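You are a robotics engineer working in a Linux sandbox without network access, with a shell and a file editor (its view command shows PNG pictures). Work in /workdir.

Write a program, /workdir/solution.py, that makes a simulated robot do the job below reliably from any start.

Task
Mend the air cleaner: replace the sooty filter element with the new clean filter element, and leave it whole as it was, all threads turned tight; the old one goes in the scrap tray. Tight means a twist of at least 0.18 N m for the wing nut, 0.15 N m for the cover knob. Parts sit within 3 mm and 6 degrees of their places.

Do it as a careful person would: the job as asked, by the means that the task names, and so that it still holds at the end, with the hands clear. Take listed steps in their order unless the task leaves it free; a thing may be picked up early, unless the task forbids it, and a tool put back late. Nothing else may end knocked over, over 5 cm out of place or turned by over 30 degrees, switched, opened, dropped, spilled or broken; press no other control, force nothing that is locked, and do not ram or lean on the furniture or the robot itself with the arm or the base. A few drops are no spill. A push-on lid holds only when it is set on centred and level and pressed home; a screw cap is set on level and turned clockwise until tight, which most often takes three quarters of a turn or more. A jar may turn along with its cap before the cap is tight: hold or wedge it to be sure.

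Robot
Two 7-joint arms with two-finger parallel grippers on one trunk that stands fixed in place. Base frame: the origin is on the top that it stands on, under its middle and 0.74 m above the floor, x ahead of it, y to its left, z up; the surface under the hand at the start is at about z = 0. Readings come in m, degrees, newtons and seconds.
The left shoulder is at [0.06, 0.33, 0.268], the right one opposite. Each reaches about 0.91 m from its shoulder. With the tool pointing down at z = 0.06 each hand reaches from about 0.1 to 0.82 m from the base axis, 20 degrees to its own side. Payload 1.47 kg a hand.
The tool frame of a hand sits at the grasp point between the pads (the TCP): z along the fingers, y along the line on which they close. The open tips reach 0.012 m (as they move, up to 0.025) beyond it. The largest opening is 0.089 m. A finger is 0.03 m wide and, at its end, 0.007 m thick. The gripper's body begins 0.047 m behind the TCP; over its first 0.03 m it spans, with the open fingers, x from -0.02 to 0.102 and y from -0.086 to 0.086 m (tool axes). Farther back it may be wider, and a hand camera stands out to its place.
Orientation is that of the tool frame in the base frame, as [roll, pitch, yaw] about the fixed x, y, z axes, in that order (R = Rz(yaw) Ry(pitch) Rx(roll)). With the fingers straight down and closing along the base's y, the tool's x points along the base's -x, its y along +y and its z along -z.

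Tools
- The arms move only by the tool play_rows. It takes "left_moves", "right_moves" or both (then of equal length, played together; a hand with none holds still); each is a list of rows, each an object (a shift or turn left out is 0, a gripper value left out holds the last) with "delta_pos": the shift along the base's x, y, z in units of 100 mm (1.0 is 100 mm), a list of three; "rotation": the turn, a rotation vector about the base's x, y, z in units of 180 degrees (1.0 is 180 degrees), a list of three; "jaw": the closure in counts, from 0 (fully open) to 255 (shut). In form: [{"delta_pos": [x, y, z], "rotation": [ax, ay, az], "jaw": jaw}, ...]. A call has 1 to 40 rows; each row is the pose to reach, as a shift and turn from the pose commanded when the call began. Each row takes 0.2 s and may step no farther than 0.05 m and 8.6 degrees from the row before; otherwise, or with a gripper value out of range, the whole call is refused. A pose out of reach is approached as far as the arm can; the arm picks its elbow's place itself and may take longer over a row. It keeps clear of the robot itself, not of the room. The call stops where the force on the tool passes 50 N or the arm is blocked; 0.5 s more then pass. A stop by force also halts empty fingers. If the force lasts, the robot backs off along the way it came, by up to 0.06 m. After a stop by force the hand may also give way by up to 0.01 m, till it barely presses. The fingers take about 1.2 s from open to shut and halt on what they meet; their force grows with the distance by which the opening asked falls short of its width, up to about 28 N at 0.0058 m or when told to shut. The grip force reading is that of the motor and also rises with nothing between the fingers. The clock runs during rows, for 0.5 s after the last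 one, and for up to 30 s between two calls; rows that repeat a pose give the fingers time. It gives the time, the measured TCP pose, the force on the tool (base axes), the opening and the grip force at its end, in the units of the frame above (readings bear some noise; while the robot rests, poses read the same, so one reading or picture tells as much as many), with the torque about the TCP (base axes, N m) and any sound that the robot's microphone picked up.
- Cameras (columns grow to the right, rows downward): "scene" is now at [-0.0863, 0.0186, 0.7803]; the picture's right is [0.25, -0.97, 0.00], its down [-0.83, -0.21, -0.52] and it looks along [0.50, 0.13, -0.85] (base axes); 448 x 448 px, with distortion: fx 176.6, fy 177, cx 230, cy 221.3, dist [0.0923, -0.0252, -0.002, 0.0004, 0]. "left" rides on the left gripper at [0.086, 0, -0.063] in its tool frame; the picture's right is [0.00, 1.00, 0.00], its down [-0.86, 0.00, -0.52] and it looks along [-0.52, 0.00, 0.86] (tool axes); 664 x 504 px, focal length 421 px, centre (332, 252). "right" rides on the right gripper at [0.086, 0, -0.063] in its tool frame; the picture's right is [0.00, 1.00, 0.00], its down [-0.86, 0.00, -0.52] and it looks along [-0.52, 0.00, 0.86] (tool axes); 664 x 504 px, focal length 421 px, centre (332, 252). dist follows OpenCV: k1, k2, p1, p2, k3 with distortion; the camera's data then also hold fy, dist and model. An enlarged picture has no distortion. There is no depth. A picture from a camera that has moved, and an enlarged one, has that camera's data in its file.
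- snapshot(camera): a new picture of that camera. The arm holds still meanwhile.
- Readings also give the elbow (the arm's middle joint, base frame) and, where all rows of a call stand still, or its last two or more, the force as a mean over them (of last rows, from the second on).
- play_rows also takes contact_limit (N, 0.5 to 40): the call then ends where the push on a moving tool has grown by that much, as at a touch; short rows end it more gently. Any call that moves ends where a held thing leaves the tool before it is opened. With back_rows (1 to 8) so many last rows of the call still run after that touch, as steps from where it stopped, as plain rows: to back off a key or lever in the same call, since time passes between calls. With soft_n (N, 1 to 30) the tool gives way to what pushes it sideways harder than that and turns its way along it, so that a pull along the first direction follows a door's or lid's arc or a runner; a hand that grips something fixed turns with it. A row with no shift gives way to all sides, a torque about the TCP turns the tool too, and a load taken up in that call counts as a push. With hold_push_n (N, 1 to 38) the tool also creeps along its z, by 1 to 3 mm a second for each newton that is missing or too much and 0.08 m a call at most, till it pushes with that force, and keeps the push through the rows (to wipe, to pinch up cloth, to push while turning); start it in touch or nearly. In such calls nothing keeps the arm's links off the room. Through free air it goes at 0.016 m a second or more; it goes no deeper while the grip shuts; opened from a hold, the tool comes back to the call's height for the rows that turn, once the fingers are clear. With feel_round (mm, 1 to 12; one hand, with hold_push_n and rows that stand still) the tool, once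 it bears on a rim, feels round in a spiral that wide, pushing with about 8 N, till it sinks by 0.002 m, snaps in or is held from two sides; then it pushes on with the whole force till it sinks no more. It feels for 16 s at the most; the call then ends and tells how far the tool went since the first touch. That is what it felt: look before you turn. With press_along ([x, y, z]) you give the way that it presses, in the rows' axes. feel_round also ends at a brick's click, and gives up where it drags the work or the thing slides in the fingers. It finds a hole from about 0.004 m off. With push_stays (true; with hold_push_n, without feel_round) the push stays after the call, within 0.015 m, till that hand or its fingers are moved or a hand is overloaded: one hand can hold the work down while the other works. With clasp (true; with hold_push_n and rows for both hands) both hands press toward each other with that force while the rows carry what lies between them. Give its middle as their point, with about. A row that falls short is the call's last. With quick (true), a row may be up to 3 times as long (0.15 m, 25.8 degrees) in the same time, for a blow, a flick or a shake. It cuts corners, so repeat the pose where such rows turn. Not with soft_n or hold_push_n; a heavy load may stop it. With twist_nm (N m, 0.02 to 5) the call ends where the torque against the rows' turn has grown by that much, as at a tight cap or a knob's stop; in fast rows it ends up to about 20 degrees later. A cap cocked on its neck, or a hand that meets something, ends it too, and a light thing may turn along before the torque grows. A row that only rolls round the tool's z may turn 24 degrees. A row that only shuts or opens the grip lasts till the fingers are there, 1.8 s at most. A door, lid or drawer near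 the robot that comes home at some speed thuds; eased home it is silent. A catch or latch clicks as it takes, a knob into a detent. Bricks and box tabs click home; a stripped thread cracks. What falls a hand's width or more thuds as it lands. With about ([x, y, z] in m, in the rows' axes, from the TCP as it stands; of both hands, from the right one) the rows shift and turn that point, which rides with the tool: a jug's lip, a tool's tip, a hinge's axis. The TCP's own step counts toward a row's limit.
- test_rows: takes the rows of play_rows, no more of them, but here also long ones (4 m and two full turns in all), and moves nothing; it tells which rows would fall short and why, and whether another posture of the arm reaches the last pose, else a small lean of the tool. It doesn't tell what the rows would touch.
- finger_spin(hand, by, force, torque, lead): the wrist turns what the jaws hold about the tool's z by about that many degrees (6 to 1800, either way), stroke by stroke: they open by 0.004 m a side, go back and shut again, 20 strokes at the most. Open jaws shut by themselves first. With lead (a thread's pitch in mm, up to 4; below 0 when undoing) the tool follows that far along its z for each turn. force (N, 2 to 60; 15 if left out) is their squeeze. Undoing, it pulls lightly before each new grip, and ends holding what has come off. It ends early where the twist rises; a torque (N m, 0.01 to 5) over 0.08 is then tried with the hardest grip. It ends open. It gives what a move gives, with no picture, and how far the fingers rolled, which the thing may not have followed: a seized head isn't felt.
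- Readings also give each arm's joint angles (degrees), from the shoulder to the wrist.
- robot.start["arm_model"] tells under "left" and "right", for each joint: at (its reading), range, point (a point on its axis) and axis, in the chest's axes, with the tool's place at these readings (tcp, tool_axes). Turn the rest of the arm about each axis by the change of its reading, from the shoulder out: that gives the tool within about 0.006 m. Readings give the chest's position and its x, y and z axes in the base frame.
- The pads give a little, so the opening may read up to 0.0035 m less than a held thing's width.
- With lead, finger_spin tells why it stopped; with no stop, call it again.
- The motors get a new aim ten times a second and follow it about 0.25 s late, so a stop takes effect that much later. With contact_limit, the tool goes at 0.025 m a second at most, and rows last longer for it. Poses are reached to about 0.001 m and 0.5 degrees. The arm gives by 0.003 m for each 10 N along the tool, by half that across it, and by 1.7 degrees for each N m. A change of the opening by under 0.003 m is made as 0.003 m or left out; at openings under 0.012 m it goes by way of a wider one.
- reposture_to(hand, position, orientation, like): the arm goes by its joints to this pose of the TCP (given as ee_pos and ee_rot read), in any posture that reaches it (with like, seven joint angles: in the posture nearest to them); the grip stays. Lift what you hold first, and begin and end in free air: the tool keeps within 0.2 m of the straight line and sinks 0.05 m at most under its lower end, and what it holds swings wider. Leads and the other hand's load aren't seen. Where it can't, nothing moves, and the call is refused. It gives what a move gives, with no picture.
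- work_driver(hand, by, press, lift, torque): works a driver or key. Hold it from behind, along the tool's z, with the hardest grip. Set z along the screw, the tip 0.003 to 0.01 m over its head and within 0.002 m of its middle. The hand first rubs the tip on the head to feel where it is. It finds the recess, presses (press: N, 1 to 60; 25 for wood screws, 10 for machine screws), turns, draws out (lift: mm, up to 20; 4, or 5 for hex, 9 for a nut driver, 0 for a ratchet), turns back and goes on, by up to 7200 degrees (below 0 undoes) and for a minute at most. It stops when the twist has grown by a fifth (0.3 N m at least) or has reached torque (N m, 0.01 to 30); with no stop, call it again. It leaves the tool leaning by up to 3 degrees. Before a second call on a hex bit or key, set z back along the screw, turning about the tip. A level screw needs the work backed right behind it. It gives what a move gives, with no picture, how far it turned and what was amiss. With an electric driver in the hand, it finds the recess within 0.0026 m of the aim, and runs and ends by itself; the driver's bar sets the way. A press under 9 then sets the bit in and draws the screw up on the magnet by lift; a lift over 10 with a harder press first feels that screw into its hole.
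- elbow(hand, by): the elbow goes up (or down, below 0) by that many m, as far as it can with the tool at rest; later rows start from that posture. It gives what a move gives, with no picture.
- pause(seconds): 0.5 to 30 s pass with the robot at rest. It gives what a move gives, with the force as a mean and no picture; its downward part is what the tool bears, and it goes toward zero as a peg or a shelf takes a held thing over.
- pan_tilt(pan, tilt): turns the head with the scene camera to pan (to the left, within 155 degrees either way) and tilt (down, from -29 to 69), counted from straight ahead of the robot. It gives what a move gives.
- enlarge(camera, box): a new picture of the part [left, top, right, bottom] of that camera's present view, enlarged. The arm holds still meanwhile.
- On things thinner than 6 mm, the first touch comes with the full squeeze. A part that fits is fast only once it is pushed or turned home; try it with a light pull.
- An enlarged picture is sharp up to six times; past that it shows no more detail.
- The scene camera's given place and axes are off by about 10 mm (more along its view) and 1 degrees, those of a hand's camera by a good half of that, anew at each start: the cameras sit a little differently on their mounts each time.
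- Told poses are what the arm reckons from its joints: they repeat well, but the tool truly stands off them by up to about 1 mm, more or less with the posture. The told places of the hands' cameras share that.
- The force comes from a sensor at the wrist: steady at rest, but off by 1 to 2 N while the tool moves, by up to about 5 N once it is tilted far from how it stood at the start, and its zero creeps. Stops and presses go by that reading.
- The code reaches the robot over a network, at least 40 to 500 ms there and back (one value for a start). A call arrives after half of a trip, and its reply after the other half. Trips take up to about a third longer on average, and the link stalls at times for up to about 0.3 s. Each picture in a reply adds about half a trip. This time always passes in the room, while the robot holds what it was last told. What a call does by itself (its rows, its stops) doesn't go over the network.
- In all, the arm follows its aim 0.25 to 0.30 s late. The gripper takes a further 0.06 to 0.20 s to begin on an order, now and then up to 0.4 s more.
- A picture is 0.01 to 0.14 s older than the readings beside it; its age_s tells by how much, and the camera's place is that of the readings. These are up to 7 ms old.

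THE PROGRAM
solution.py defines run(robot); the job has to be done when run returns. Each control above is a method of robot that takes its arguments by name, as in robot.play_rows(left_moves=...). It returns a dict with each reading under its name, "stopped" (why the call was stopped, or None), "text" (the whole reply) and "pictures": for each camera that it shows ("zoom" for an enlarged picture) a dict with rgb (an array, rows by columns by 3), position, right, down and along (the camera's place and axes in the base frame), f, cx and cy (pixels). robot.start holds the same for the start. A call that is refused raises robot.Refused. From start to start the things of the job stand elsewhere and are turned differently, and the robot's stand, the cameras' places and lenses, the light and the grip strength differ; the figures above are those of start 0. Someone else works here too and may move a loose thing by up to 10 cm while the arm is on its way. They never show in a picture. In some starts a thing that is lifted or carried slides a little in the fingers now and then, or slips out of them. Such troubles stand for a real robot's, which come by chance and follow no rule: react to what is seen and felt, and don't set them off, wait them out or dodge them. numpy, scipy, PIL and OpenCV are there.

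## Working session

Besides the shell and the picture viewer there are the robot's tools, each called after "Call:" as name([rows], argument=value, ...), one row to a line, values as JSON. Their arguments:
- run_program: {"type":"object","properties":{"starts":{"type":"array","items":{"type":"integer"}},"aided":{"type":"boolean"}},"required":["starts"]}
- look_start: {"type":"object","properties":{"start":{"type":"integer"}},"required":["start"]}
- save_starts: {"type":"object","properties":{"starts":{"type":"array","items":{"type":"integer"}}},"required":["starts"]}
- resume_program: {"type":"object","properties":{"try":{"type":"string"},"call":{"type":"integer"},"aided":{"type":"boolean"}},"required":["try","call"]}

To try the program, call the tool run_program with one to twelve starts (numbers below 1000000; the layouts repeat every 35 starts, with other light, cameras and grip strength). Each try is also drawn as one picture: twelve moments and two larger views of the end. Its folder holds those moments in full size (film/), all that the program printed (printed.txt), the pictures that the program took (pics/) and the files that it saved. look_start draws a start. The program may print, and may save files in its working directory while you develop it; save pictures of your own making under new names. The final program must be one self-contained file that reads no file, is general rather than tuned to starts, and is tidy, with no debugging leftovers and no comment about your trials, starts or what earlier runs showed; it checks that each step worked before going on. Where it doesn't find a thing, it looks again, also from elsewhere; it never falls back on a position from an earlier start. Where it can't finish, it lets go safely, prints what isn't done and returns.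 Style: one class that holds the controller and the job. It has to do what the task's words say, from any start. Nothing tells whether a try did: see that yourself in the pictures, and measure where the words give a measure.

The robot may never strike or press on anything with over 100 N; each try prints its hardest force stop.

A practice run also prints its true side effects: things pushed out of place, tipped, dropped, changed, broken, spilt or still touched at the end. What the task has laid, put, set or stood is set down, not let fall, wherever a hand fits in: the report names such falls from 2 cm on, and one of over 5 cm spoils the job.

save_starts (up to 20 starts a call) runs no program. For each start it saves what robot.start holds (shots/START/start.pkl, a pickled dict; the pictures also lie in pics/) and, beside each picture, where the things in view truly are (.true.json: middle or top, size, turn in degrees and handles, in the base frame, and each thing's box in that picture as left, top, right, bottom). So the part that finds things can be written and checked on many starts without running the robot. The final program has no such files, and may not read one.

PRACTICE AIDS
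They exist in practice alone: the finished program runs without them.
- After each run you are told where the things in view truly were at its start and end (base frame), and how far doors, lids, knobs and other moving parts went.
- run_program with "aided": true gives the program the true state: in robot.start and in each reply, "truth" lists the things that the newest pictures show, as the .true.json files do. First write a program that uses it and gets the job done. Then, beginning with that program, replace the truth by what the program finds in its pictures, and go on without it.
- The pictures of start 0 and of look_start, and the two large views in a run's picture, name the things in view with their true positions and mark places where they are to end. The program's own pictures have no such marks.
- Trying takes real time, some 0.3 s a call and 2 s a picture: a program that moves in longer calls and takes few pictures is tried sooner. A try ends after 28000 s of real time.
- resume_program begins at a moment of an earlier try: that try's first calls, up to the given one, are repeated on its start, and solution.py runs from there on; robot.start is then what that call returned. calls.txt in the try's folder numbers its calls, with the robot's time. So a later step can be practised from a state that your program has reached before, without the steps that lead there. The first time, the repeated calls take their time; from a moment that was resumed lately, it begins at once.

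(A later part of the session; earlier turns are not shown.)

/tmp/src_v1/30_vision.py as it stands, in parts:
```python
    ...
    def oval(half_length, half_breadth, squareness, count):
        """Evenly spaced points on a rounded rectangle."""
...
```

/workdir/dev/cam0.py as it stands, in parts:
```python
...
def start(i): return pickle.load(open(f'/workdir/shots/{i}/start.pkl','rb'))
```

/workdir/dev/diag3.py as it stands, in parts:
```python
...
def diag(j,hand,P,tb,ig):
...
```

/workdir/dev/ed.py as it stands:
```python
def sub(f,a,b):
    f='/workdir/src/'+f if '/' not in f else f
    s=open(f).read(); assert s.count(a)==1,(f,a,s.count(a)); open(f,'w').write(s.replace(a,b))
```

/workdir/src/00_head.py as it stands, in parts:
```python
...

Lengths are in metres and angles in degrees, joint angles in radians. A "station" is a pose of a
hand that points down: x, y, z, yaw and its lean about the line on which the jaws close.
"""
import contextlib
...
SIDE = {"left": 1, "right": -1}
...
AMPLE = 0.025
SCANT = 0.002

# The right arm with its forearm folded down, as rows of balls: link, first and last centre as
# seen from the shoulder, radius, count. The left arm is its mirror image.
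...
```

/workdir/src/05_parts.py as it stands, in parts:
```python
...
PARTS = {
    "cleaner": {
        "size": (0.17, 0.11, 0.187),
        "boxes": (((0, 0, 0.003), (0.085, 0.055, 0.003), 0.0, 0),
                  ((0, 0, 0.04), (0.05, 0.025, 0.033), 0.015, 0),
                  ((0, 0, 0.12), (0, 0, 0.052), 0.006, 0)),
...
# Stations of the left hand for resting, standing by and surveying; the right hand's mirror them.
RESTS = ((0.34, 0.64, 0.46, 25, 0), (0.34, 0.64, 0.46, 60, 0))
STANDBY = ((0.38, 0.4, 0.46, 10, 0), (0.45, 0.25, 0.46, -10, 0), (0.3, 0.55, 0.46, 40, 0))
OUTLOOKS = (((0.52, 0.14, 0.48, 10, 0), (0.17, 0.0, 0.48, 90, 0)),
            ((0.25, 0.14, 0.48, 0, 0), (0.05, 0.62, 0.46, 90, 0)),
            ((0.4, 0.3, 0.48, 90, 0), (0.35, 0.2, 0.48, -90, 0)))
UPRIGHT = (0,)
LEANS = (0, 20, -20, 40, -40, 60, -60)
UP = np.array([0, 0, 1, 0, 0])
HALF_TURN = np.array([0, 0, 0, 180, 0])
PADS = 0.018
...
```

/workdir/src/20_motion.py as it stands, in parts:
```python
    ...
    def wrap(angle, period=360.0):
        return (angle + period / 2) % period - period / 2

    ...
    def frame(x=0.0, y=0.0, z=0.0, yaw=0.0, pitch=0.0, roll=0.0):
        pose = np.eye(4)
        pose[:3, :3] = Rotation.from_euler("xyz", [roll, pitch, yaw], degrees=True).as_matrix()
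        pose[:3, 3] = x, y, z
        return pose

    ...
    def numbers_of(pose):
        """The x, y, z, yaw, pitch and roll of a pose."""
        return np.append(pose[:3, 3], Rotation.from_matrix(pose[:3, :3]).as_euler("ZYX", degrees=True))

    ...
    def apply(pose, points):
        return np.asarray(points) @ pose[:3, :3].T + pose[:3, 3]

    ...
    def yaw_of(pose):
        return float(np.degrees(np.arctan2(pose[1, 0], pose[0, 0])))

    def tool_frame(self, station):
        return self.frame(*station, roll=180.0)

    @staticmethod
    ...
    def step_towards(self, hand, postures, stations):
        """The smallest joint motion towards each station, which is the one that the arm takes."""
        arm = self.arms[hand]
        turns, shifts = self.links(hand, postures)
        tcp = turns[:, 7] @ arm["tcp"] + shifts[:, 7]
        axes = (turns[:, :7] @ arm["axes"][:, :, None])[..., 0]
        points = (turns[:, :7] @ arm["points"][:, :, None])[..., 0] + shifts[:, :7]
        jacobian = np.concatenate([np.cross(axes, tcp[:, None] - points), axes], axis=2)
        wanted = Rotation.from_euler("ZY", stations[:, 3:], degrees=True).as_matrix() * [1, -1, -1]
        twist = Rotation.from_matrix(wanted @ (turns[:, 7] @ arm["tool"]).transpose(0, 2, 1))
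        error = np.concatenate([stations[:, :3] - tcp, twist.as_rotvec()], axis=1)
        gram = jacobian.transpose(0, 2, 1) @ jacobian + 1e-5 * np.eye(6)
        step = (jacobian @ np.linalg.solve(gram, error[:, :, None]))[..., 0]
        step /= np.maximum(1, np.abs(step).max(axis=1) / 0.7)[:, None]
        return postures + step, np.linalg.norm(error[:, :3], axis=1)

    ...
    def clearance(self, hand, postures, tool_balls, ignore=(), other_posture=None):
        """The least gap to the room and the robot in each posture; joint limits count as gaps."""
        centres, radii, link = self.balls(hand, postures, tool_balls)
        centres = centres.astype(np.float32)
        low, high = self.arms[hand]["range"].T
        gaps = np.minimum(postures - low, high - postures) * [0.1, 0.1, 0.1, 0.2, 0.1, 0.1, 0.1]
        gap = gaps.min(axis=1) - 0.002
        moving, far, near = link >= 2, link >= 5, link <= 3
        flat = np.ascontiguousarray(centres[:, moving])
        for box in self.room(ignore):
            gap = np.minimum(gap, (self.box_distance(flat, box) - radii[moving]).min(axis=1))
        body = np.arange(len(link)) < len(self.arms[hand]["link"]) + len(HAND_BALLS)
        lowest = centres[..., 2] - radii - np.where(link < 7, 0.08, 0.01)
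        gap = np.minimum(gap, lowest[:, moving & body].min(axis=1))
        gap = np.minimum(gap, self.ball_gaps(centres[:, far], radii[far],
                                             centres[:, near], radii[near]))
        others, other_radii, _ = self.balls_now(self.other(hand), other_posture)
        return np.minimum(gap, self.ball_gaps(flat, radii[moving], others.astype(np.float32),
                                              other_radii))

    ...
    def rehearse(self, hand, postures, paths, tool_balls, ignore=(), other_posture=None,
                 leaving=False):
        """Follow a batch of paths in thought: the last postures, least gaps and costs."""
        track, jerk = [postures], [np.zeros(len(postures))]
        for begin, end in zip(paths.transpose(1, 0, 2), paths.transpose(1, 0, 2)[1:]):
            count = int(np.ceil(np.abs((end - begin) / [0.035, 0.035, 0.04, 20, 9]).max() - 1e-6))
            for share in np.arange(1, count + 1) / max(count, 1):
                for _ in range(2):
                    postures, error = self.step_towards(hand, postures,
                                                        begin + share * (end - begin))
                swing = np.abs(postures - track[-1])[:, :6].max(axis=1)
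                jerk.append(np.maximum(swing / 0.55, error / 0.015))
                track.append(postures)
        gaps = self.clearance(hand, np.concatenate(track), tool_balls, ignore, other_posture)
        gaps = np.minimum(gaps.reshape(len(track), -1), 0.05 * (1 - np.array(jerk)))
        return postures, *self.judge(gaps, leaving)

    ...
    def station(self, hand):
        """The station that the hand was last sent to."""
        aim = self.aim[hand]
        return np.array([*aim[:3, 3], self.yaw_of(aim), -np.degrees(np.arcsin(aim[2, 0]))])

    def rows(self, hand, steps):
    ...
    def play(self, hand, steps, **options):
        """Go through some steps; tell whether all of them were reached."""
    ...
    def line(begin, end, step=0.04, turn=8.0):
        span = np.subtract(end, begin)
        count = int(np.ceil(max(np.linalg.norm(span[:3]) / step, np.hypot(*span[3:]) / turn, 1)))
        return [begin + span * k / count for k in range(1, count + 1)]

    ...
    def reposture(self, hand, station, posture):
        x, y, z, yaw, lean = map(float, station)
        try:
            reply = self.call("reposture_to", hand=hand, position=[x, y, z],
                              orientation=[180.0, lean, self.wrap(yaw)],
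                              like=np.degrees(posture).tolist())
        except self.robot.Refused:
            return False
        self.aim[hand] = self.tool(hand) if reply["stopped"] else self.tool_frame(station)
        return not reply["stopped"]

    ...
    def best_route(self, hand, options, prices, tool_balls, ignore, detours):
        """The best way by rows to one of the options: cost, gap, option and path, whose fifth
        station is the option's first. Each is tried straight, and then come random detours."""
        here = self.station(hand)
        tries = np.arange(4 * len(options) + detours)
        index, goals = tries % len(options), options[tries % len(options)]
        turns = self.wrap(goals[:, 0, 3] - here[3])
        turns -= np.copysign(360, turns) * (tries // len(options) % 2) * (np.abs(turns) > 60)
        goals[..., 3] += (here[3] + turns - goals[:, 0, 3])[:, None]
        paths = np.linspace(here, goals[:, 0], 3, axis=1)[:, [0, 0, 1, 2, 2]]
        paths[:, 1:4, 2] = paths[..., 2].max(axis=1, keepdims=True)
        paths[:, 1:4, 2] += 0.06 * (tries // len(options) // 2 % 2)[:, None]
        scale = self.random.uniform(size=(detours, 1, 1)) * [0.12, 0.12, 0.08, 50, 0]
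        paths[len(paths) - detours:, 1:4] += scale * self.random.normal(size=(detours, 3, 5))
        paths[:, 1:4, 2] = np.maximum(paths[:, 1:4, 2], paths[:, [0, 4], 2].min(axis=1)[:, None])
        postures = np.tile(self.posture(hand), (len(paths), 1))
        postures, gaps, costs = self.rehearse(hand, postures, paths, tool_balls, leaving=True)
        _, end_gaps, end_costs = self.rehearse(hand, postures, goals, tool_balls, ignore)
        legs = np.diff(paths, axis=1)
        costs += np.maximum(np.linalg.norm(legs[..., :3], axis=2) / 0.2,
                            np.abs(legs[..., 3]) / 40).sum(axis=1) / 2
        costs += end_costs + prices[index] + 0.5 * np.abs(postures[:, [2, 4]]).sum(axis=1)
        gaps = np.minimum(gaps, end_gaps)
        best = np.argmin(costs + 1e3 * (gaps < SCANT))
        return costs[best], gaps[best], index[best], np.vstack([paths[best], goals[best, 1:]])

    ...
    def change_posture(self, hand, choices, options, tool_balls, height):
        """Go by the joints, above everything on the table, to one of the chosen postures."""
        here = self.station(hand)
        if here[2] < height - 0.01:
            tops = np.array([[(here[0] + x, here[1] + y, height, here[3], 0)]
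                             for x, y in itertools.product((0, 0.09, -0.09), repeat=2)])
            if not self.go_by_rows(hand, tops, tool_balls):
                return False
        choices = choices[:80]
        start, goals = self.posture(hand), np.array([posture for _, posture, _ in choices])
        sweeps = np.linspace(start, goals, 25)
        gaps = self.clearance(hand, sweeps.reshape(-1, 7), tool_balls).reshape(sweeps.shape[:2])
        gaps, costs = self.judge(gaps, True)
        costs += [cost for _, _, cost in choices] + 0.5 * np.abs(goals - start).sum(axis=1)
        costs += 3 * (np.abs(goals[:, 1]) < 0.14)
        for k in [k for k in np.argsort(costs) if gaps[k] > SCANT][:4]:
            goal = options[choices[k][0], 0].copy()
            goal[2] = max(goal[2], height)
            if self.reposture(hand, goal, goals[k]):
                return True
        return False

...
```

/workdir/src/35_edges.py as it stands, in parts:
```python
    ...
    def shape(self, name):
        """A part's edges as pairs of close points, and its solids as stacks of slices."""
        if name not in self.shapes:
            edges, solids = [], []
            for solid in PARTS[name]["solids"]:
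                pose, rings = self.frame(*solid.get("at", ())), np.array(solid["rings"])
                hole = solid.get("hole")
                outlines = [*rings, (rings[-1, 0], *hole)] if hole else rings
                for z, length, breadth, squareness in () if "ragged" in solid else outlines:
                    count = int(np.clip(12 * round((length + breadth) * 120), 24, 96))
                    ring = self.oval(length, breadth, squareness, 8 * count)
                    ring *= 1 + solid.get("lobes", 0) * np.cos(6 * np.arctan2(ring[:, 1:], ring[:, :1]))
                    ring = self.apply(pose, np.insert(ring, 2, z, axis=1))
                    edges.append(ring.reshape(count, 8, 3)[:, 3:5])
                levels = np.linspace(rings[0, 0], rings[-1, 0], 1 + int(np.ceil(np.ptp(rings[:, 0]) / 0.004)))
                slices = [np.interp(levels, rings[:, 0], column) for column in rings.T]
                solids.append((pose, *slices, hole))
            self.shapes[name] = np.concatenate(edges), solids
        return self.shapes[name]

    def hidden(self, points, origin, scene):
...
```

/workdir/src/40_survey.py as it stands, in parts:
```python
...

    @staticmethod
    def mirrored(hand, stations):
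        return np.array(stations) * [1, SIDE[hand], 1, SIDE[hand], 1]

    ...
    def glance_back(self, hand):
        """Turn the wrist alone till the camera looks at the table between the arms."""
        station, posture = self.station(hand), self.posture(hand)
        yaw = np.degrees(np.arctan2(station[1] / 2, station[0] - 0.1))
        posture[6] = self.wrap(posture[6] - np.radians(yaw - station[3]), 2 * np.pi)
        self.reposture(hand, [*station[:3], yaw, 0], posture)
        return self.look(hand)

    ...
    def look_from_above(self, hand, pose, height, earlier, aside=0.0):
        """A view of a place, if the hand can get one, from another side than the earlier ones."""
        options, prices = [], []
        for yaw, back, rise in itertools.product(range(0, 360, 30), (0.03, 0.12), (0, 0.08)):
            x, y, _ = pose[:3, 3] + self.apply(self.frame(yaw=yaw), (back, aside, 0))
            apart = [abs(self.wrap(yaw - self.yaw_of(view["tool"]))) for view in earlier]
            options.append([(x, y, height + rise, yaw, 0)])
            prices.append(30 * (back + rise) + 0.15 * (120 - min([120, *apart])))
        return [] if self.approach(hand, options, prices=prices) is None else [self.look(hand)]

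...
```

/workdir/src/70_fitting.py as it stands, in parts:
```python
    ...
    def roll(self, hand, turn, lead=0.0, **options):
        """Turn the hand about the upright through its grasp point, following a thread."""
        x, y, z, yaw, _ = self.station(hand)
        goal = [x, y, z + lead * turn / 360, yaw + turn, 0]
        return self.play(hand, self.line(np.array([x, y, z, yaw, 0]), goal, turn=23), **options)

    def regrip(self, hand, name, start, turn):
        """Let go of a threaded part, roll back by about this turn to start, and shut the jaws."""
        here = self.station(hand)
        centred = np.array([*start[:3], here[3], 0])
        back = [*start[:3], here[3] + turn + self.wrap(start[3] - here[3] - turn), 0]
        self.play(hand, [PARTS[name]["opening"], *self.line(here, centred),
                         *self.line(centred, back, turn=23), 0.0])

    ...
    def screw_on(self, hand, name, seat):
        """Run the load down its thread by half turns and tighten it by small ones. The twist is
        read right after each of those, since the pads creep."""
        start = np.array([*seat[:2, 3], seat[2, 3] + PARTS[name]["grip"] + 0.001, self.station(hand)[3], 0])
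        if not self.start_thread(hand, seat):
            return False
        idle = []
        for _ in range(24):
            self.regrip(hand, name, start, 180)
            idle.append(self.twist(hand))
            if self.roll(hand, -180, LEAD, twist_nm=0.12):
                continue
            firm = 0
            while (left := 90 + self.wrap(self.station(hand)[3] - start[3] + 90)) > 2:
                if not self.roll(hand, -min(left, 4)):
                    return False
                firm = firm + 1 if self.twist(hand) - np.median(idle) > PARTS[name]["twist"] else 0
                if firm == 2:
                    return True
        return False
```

```bash
cd /workdir; cp -r src src_v1; cat dev/mkres.py; python3 - <<'E'
import sys; sys.path.insert(0,'dev')
from ed import sub
# ---- six-number stations
sub('00_head.py','''Lengths are in metres and angles in degrees, joint angles in radians. A "station" is a pose of a
hand that points down: x, y, z, yaw and its lean about the line on which the jaws close.''','''Lengths are in metres and angles in degrees, joint angles in radians. A "station" is a pose of a
hand: x, y, z, yaw, lean (about the line on which the jaws close) and roll; with neither lean nor
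roll it points straight down.''')
sub('00_head.py','SCANT = 0.002\n','SCANT = 0.002\nFLIP = np.diag([1.0, -1.0, -1.0, 1.0])\n')
sub('20_motion.py','''        return self.frame(*station, roll=180.0)
''','''        return self.frame(*station) @ FLIP

    def station_at(self, tool):
        return self.numbers_of(tool @ FLIP)

    @staticmethod
    def plumb(x, y, z, yaw):
        """The station of a hand that points straight down."""
        return np.array([x, y, z, yaw, 0, 0])

    @staticmethod
    def tilt_of(pose):
        return float(np.degrees(np.arccos(np.clip(pose[2, 2], -1, 1))))
''')
sub('20_motion.py','Rotation.from_euler("ZY", stations','Rotation.from_euler("ZYX", stations')
sub('20_motion.py','np.where(link < 7, 0.08, 0.01)','np.interp(link, [4, 5, 7], [0.08, 0.05, 0.01])')
sub('20_motion.py','[0.035, 0.035, 0.04, 20, 9]','[0.035, 0.035, 0.04, 20, 9, 9]')
sub('20_motion.py','''        aim = self.aim[hand]
        return np.array([*aim[:3, 3], self.yaw_of(aim), -np.degrees(np.arcsin(aim[2, 0]))])
''','''        return self.station_at(self.aim[hand])
''')
sub('20_motion.py','''        count = int(np.ceil(max(np.linalg.norm(span[:3]) / step, np.hypot(*span[3:]) / turn, 1)))
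''','''        angle = np.hypot(abs(span[3]) + abs(span[5]), span[4])
        count = int(np.ceil(max(np.linalg.norm(span[:3]) / step, angle / turn, 1)))
''')
sub('20_motion.py','''        x, y, z, yaw, lean = map(float, station)
''','''        x, y, z, yaw, lean, roll = map(float, station)
''')
sub('20_motion.py','orientation=[180.0, lean, self.wrap(yaw)]','orientation=[self.wrap(roll + 180), lean, self.wrap(yaw)]')
sub('20_motion.py','[0.12, 0.12, 0.08, 50, 0]','[0.12, 0.12, 0.08, 50, 0, 0]')
sub('20_motion.py','size=(detours, 3, 5)','size=(detours, 3, 6)')
sub('20_motion.py','[[(here[0] + x, here[1] + y, height, here[3], 0)]','[[self.plumb(here[0] + x, here[1] + y, height, here[3])]')
sub('05_parts.py','''RESTS = ((0.34, 0.64, 0.46, 25, 0), (0.34, 0.64, 0.46, 60, 0))
STANDBY = ((0.38, 0.4, 0.46, 10, 0), (0.45, 0.25, 0.46, -10, 0), (0.3, 0.55, 0.46, 40, 0))
OUTLOOKS = (((0.52, 0.14, 0.48, 10, 0), (0.17, 0.0, 0.48, 90, 0)),
            ((0.25, 0.14, 0.48, 0, 0), (0.05, 0.62, 0.46, 90, 0)),
            ((0.4, 0.3, 0.48, 90, 0), (0.35, 0.2, 0.48, -90, 0)))''','''RESTS = ((0.34, 0.64, 0.46, 25), (0.34, 0.64, 0.46, 60))
STANDBY = ((0.38, 0.4, 0.46, 10), (0.45, 0.25, 0.46, -10), (0.3, 0.55, 0.46, 40))
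OUTLOOKS = (((0.52, 0.14, 0.48, 10), (0.17, 0.0, 0.48, 90)),
            ((0.25, 0.14, 0.48, 0), (0.05, 0.62, 0.46, 90)),
            ((0.4, 0.3, 0.48, 90), (0.35, 0.2, 0.48, -90)))''')
sub('05_parts.py','''UP = np.array([0, 0, 1, 0, 0])
HALF_TURN = np.array([0, 0, 0, 180, 0])''','''STEEPEST = 62
UP = np.array([0, 0, 1, 0, 0, 0])
HALF_TURN = np.array([0, 0, 0, 180, 0, 0])''')
sub('40_survey.py','''    @staticmethod
    def mirrored(hand, stations):
        return np.array(stations) * [1, SIDE[hand], 1, SIDE[hand], 1]''','''    def mirrored(self, hand, stations):
        return np.array([self.plumb(x, SIDE[hand] * y, z, SIDE[hand] * yaw) for x, y, z, yaw in stations])''')
sub('40_survey.py','[*station[:3], yaw, 0], posture','self.plumb(*station[:3], yaw), posture')
sub('40_survey.py','options.append([(x, y, height + rise, yaw, 0)])','options.append([self.plumb(x, y, height + rise, yaw)])')
sub('70_fitting.py','''        x, y, z, yaw, _ = self.station(hand)
        goal = [x, y, z + lead * turn / 360, yaw + turn, 0]
        return self.play(hand, self.line(np.array([x, y, z, yaw, 0]), goal, turn=23), **options)''','''        here = self.plumb(*self.station(hand)[:4])
        goal = here + self.plumb(0, 0, lead * turn / 360, turn)
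        return self.play(hand, self.line(here, goal, turn=23), **options)''')
sub('70_fitting.py','''        centred = np.array([*start[:3], here[3], 0])
        back = [*start[:3], here[3] + turn + self.wrap(start[3] - here[3] - turn), 0]''','''        centred = self.plumb(*start[:3], here[3])
        back = self.plumb(*start[:3], here[3] + turn + self.wrap(start[3] - here[3] - turn))''')
sub('70_fitting.py','''start = np.array([*seat[:2, 3], seat[2, 3] + PARTS[name]["grip"] + 0.001, self.station(hand)[3], 0])''','''start = self.plumb(*seat[:2, 3], seat[2, 3] + PARTS[name]["grip"] + 0.001, self.station(hand)[3])''')

# ---- shapes: hole edges at both ends, and a cloud of points
sub('35_edges.py','''        """A part's edges as pairs of close points, and its solids as stacks of slices."""''','''        """A part's edges as pairs of close points, its solids as stacks of slices, and points all
        over its surface."""''')
sub('35_edges.py','edges, solids = [], []','edges, solids, cloud = [], [], []')
sub('35_edges.py','''outlines = [*rings, (rings[-1, 0], *hole)] if hole else rings''','''outlines = [*rings, *((z, *hole) for z in {rings[0, 0], rings[-1, 0]} if hole)]''')
sub('35_edges.py','''                solids.append((pose, *slices, hole))
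            self.shapes[name] = np.concatenate(edges), solids''','''                solids.append((pose, *slices, hole))
                cloud += [self.apply(pose, np.insert(self.oval(*oval, 40), 2, z, axis=1))
                          for z, *oval in (*zip(*slices), *outlines[len(rings):])]
            self.shapes[name] = np.concatenate(edges), solids, np.concatenate(cloud)''')
E
```

```text
"""mkres.py RUN LOOK -> dev/d_mem.py, prints the call to resume from"""
import sys,pickle,base64,zlib,re,glob; sys.path[:0]=['/workdir','/workdir/dev']
from logs2 import load2
run,n=sys.argv[1],int(sys.argv[2]); L=load2(run); e=L[n]; s=int(run.split('start')[1])
try: base=pickle.load(open(f'/workdir/runs/{run}/base.pkl','rb'))
except FileNotFoundError:
    st=pickle.load(open(f'/workdir/shots/{s}/start.pkl','rb')); base={k:st[k] for k in('arm_model','chest axes','chest position')}
blob=base64.b64encode(zlib.compress(pickle.dumps(dict(mem=e['mem'],base=base,n=e['n']-1)))).decode()
open('/workdir/dev/d_mem.py','w').write('''
import base64,zlib
RES=pickle.loads(zlib.decompress(base64.b64decode(%r)))
def resumed(robot):
    sys.stdout=open('out.txt','w',buffering=1)
    robot.start.update(RES['base']); j=Dev(robot); j.__dict__.update(RES['mem']); j.ncall=RES['n']; j.aim={h:j.tool(h) for h in SIDE}; return j
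'''%blob)
print('resume',run,'at call',e['n']-1,'hand',e['hand'],'loads',{h:l and l[0] for h,l in e['mem']['loads'].items()},'stack',list(e['mem']['stack']),'things',list(e['mem']['things']))
```

```bash
cd /workdir; wc -l src/*.py; cat src/00_head.py src/05_parts.py src/10_init.py
```

```text
   54 src/00_head.py
  134 src/05_parts.py
   25 src/10_init.py
  446 src/20_motion.py
  171 src/30_vision.py
  157 src/35_edges.py
  188 src/40_survey.py
  169 src/60_taking.py
   98 src/65_placing.py
  123 src/70_fitting.py
   83 src/80_job.py
    8 src/90_run.py
 1656 total
"""Mend the air cleaner: take it apart, swap the filter element and build it up again.

Lengths are in metres and angles in degrees, joint angles in radians. A "station" is a pose of a
hand: x, y, z, yaw, lean (about the line on which the jaws close) and roll; with neither lean nor
roll it points straight down.
"""
import contextlib
import itertools
import re
from collections import Counter

import cv2
import numpy as np
from scipy.optimize import least_squares
from scipy.spatial.transform import Rotation

SIDE = {"left": 1, "right": -1}
OPEN = 0.0888
SAFE_Z = 0.37
AMPLE = 0.025
SCANT = 0.002
FLIP = np.diag([1.0, -1.0, -1.0, 1.0])

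# The right arm with its forearm folded down, as rows of balls: link, first and last centre as
# seen from the shoulder, radius, count. The left arm is its mirror image.
ARM_BALLS = (
    (0, (0, 0, -0.19), (0, 0, -0.11), 0.063, 3),
    (0, (0, 0, -0.235), (0, 0, -0.235), 0.075, 1),
    (0, (-0.065, 0, -0.235), (-0.065, 0, -0.235), 0.04, 1),
    (1, (0, 0, -0.07), (0, -0.01, 0), 0.064, 3),
    (2, (0, 0.08, -0.005), (0, 0.08, 0.095), 0.061, 3),
    (2, (0, 0.035, 0.12), (0, 0, 0.16), 0.052, 2),
    (3, (0, 0, 0.22), (0.0525, 0, 0.293), 0.054, 3),
    (4, (0.0525, -0.07, 0.293), (0.125, -0.065, 0.205), 0.05, 3),
    (4, (0.13, -0.02, 0.19), (0.13, 0, 0.14), 0.048, 2),
    (5, (0.13, 0, 0.09), (0.13, -0.06, 0.015), 0.04, 3),
    (5, (0.13, -0.055, -0.0495), (0.13, -0.055, -0.0495), 0.044, 1),
    (6, (0.13, 0.005, -0.0495), (0.206, 0, -0.04), 0.046, 3),
    (6, (0.206, 0, -0.085), (0.206, 0, -0.125), 0.043, 2),
)
# The gripper's body and camera in the tool frame: centre and radius.
HAND_BALLS = (
    (0, 0.025, -0.075, 0.032), (0, -0.025, -0.075, 0.032), (0, 0.02, -0.12, 0.039),
    (0, -0.02, -0.12, 0.039), (0.094, 0, -0.08, 0.021), (0.06, 0, -0.11, 0.015),
    (-0.038, 0, -0.1, 0.025),
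)
# The camera mast as rounded boxes: centre, half sizes, rounding, lean about y.
MAST = (
    ((0, 0, 0.03), (0, 0, 0.03), 0.053, 0), ((-0.027, 0, 0.092), (0.09, 0.021, 0.003), 0.008, 0),
    ((-0.088, 0, 0.395), (0, 0, 0.31), 0.024, -14.7), ((-0.15, 0, 0.81), (0, 0, 0.02), 0.1, 0),
)
# The joint angles that are preferred, and the price per radian of straying from each.
WORKING = np.radians([0, -10, 0, 115, 0, 70, 0]), np.array([0, 0, 0.5, 0, 0.5, 0, 0.25])
RESTING = np.radians([-135, 14, 100, 85, 0, 100, 0]), np.array([6, 12, 0, 0, 0, 0, 0.25])

# What the things look like, each in a frame under its middle with x along its length.
#   size:    length, breadth and height
#   boxes:   rounded boxes that the arms keep clear of, where the size alone is too coarse
#   solids:  bodies lofted through level oval rings (height, half length, half breadth,
#            squareness); some have a hole, six lobes, ragged edges or a pose of their own
#   colours: ovals on which a colour is expected: colour, height, half length, half breadth,
#            squareness and optionally a shift along y
#   score:   how well the colours have to match
#   period:  the turn after which it looks the same
# and how the loose ones are handled.
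#   seat:    height of its foot on the cleaner
#   grip:    height of the grasp point over its foot
#   span:    its breadth between the jaws, which go from "opening" to "closed" (or shut)
#   yaws:    the turns of the hand, against the part's own, with which it can be taken
#   slack:   how far off its middle it may be taken
#   play:    how far it can turn between the shut jaws
#   twist:   the torque, in N m, to which its thread is tightened
ELEMENT = {
    "size": (0.1, 0.052, 0.048),
    "solids": ({"rings": ((0, 0.0497, 0.0262, 2.7), (0.002, 0.0497, 0.0262, 2.7))},
               {"rings": ((0.005, 0.042, 0.018, 2.7), (0.04, 0.042, 0.018, 2.7)), "ragged": True},
               {"rings": ((0.0439, 0.0437, 0.0202, 2.7), (0.0486, 0.0424, 0.0187, 2.7)),
                "hole": (0.0299, 0.0109, 2.7)}),
    "colours": (("dark", 0.047, 0.04, 0.016, 2.7), ("dark", 0.004, 0.045, 0.021, 2.7),
                ("around", 0.0, 0.06, 0.036, 2.7), ("around", 0.047, 0.054, 0.03, 2.7)),
    "score": 0.44, "period": 180,
    "seat": 0.078, "grip": 0.056, "span": 0.04, "opening": 0.058, "yaws": (0, 180), "slack": 0.031}
WING = ((-0.0018, 0.0078, 0.0046, 3), (0.0018, 0.0078, 0.0046, 3))
PARTS = {
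    "cleaner": {
        "size": (0.17, 0.11, 0.187),
        "boxes": (((0, 0, 0.003), (0.085, 0.055, 0.003), 0.0, 0),
                  ((0, 0, 0.04), (0.05, 0.025, 0.033), 0.015, 0),
                  ((0, 0, 0.12), (0, 0, 0.052), 0.006, 0)),
        "solids": ({"rings": ((0.0055, 0.0847, 0.0548, 60),)},
                   *({"rings": ((0.0092, 0.0042, 0.0042, 2),), "at": (x, y)}
                     for x in (0.0727, -0.0727) for y in (0.0428, -0.0428)),
                   {"rings": ((0.0764, 0.0639, 0.04, 2.7),)},
                   {"rings": ((0.0846, 0.0639, 0.04, 2.7),), "hole": (0.062, 0.0381, 2.7)},
                   {"rings": ((0.078, 0.0289, 0.0104, 2.7), (0.0847, 0.0265, 0.0082, 2.7))}),
        "colours": (("red", 0.09, 0.052, 0.028, 2.7), ("red", 0.125, 0.052, 0.028, 2.7),
                    ("red", 0.16, 0.022, 0.022, 2), ("base", 0.005, 0.077, 0.048, 9),
                    ("around", 0.0, 0.098, 0.068, 9)),
        "score": 0.3, "period": 180},
    "leaflet": {
        "size": (0.42, 0.193, 0.265),
        "boxes": (((0, -0.025, 0.132), (0.21, 0.001, 0.15), 0.008, -28),
                  ((0, 0, 0), (0.21, 0.097, 0.003), 0.005, 0),
                  ((0, 0.02, 0.07), (0.13, 0.05, 0.07), 0.005, 0)),
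        "solids": ({"rings": ((0, 0.21, 0.15, 60),), "at": (0, -0.025, 0.1325, 0, 0, 62)},),
        "colours": (("paper", 0.002, 0.195, 0.085, 9), ("paper", 0.09, 0.195, 0.001, 9, -0.048),
                    ("paper", 0.18, 0.195, 0.001, 9, 0.0), ("paper", 0.25, 0.195, 0.001, 9, 0.038),
                    ("around", 0.0, 0.235, 0.12, 9)),
        "score": 0.42, "period": 360},
    "tray": {
        "size": (0.16, 0.12, 0.026),
        "solids": ({"rings": ((0.002, 0.08, 0.06, 60), (0.026, 0.08, 0.06, 60))},),
        "colours": (("pale", 0.004, 0.06, 0.04, 9), ("pale", 0.02, 0.068, 0.048, 9),
                    ("pale", 0.01, 0.03, 0.02, 2), ("around", 0.0, 0.093, 0.073, 9),
                    ("around", 0.026, 0.093, 0.073, 9)),
        "score": 0.55, "period": 180},
    "new element": ELEMENT,
    "old element": ELEMENT,
    "sleeve": {
        "size": (0.104, 0.056, 0.041),
        "solids": ({"rings": ((0, 0.052, 0.028, 2.7), (0.041, 0.052, 0.028, 2.7)),
                    "hole": (0.0446, 0.0207, 2.7)},),
        "colours": (("green", 0.04, 0.048, 0.024, 2.7), ("green", 0.01, 0.048, 0.024, 2.7),
                    ("around", 0.0, 0.064, 0.04, 2.7), ("around", 0.04, 0.062, 0.038, 2.7)),
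        "score": 0.45, "period": 180, "closed": 0.051,
        "seat": 0.082, "grip": 0.049, "span": 0.056, "opening": 0.075, "yaws": (0, 180)},
    "plate": {
        "size": (0.1, 0.052, 0.013),
        "solids": ({"rings": ((0.0037, 0.05, 0.026, 2.7),)},
                   {"rings": ((0.0037, 0.012, 0.012, 2), (0.013, 0.012, 0.012, 2))}),
        "colours": (("pale", 0.004, 0.044, 0.021, 2.7), ("dark", 0.01, 0.008, 0.008, 2),
                    ("around", 0.0, 0.06, 0.036, 2.7)),
        "score": 0.45, "period": 180,
        "seat": 0.126, "grip": 0.0305, "span": 0.024, "opening": 0.04, "yaws": range(0, 360, 45)},
    "nut": {
        "size": (0.04, 0.017, 0.02),
        "solids": ({"rings": ((0, 0.0083, 0.0083, 2), (0.0122, 0.007, 0.007, 2)),
                    "hole": (0.0042, 0.0042, 2)},
                   {"rings": WING, "at": (0.0132, 0, 0.0118, 0, -50, 90)},
                   {"rings": WING, "at": (-0.0132, 0, 0.0118, 180, -50, 90)}),
        "colours": (("steel", 0.012, 0.0056, 0.0056, 2), ("steel", 0.014, 0.016, 0.0005, 2),
                    ("around", 0.0, 0.028, 0.02, 2)),
        "score": 0.4, "period": 180, "twist": 0.27, "play": 25,
        "seat": 0.139, "grip": 0.028, "span": 0.016, "opening": 0.05, "yaws": (0, 180)},
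    "cover": {
        "size": (0.12, 0.072, 0.089),
        "boxes": (((0, 0, 0.03), (0.042, 0.018, 0.015), 0.02, 0),
                  ((0, 0, 0.06), (0.012, 0.012, 0.016), 0.015, 0)),
        "solids": ({"rings": ((0, 0.0596, 0.0357, 2.7), (0.0532, 0.0596, 0.0357, 2.7),
                              (0.0663, 0.0271, 0.0271, 2), (0.086, 0.0262, 0.0262, 2),
                              (0.089, 0.0246, 0.0246, 2))},),
        "colours": (("red", 0.012, 0.052, 0.028, 2.7), ("red", 0.047, 0.052, 0.028, 2.7),
                    ("red", 0.082, 0.022, 0.022, 2), ("around", 0.0, 0.072, 0.048, 2.7)),
        "score": 0.45, "period": 180,
        "seat": 0.078, "grip": 0.092, "span": 0.053, "opening": 0.075, "yaws": range(0, 360, 45)},
    "knob": {
        "size": (0.034, 0.031, 0.02),
        "solids": ({"rings": ((0.0077, 0.016, 0.016, 2), (0.0179, 0.016, 0.016, 2),
                              (0.0201, 0.0141, 0.0141, 2)), "lobes": 0.065},),
        "colours": (("dark", 0.018, 0.012, 0.012, 2), ("dark", 0.01, 0.012, 0.012, 2),
                    ("around", 0.014, 0.025, 0.025, 2)),
        "score": 0.45, "period": 60, "twist": 0.24,
        "seat": 0.167, "grip": 0.0275, "span": 0.0305, "opening": 0.046, "yaws": range(0, 360, 60)},
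}
# Stations of the left hand for resting, standing by and surveying; the right hand's mirror them.
RESTS = ((0.34, 0.64, 0.46, 25), (0.34, 0.64, 0.46, 60))
STANDBY = ((0.38, 0.4, 0.46, 10), (0.45, 0.25, 0.46, -10), (0.3, 0.55, 0.46, 40))
OUTLOOKS = (((0.52, 0.14, 0.48, 10), (0.17, 0.0, 0.48, 90)),
            ((0.25, 0.14, 0.48, 0), (0.05, 0.62, 0.46, 90)),
            ((0.4, 0.3, 0.48, 90), (0.35, 0.2, 0.48, -90)))
UPRIGHT = (0,)
LEANS = (0, 20, -20, 40, -40, 60, -60)
STEEPEST = 62
UP = np.array([0, 0, 1, 0, 0, 0])
HALF_TURN = np.array([0, 0, 0, 180, 0, 0])
PADS = 0.018
DETOUR = 7
# Ways to bring the old element down on the tray's floor: x, y, yaw and tilt.
IN_TRAY = (*((0, 0, yaw, tilt) for yaw in (0, 25, -25, 50, -50) for tilt in (0, 12, -12)),
           *((x, y, 0, 0) for x in (0.018, -0.018) for y in (0.016, -0.016)))
TRAY_FLOOR = 0.004
WORK_AREA = (-0.5, -0.8, 0.8, 0.8)
CELL = 0.01
CLEAR_Z = 0.212
LEAD = 0.0008
AS_FOUND = ("old element", "sleeve", "plate", "nut", "cover", "knob")
AS_LEFT = ("new element", *AS_FOUND[1:])
SURE = 0.4


class AirCleanerJob:
    """Controller for both arms, and the job that it does with them."""

    def __init__(self, robot):
        self.robot = robot
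        self.state = dict(robot.start)
        self.random = np.random.default_rng(0)
        self.aim = {hand: self.tool(hand) for hand in SIDE}
        self.arms = {}                      # kinematic model of each arm
        self.lenses = {}                    # where each camera is told to sit on its hand
        self.mounts = {}                    # how it truly sits, as seen from there
        self.wood = {}                      # the table's colour in each camera
        self.shapes = {}                    # edges and solids of the parts
        self.bare = None                    # map of the bare table
        self.things = {}                    # poses of what stands on the table
        self.stack = {name: self.frame(z=PARTS[name]["seat"]) for name in AS_FOUND}
        self.loads = dict.fromkeys(SIDE)    # what each hand holds: name and pose in the tool frame
        self.grasps = {}                    # the turn of the hand with which a part came off
        self.rests = {}                     # the posture in which each arm last rested
        self.undone = ["old element", *AS_LEFT]
        for hand in SIDE:
            self.build_arm(hand)
```

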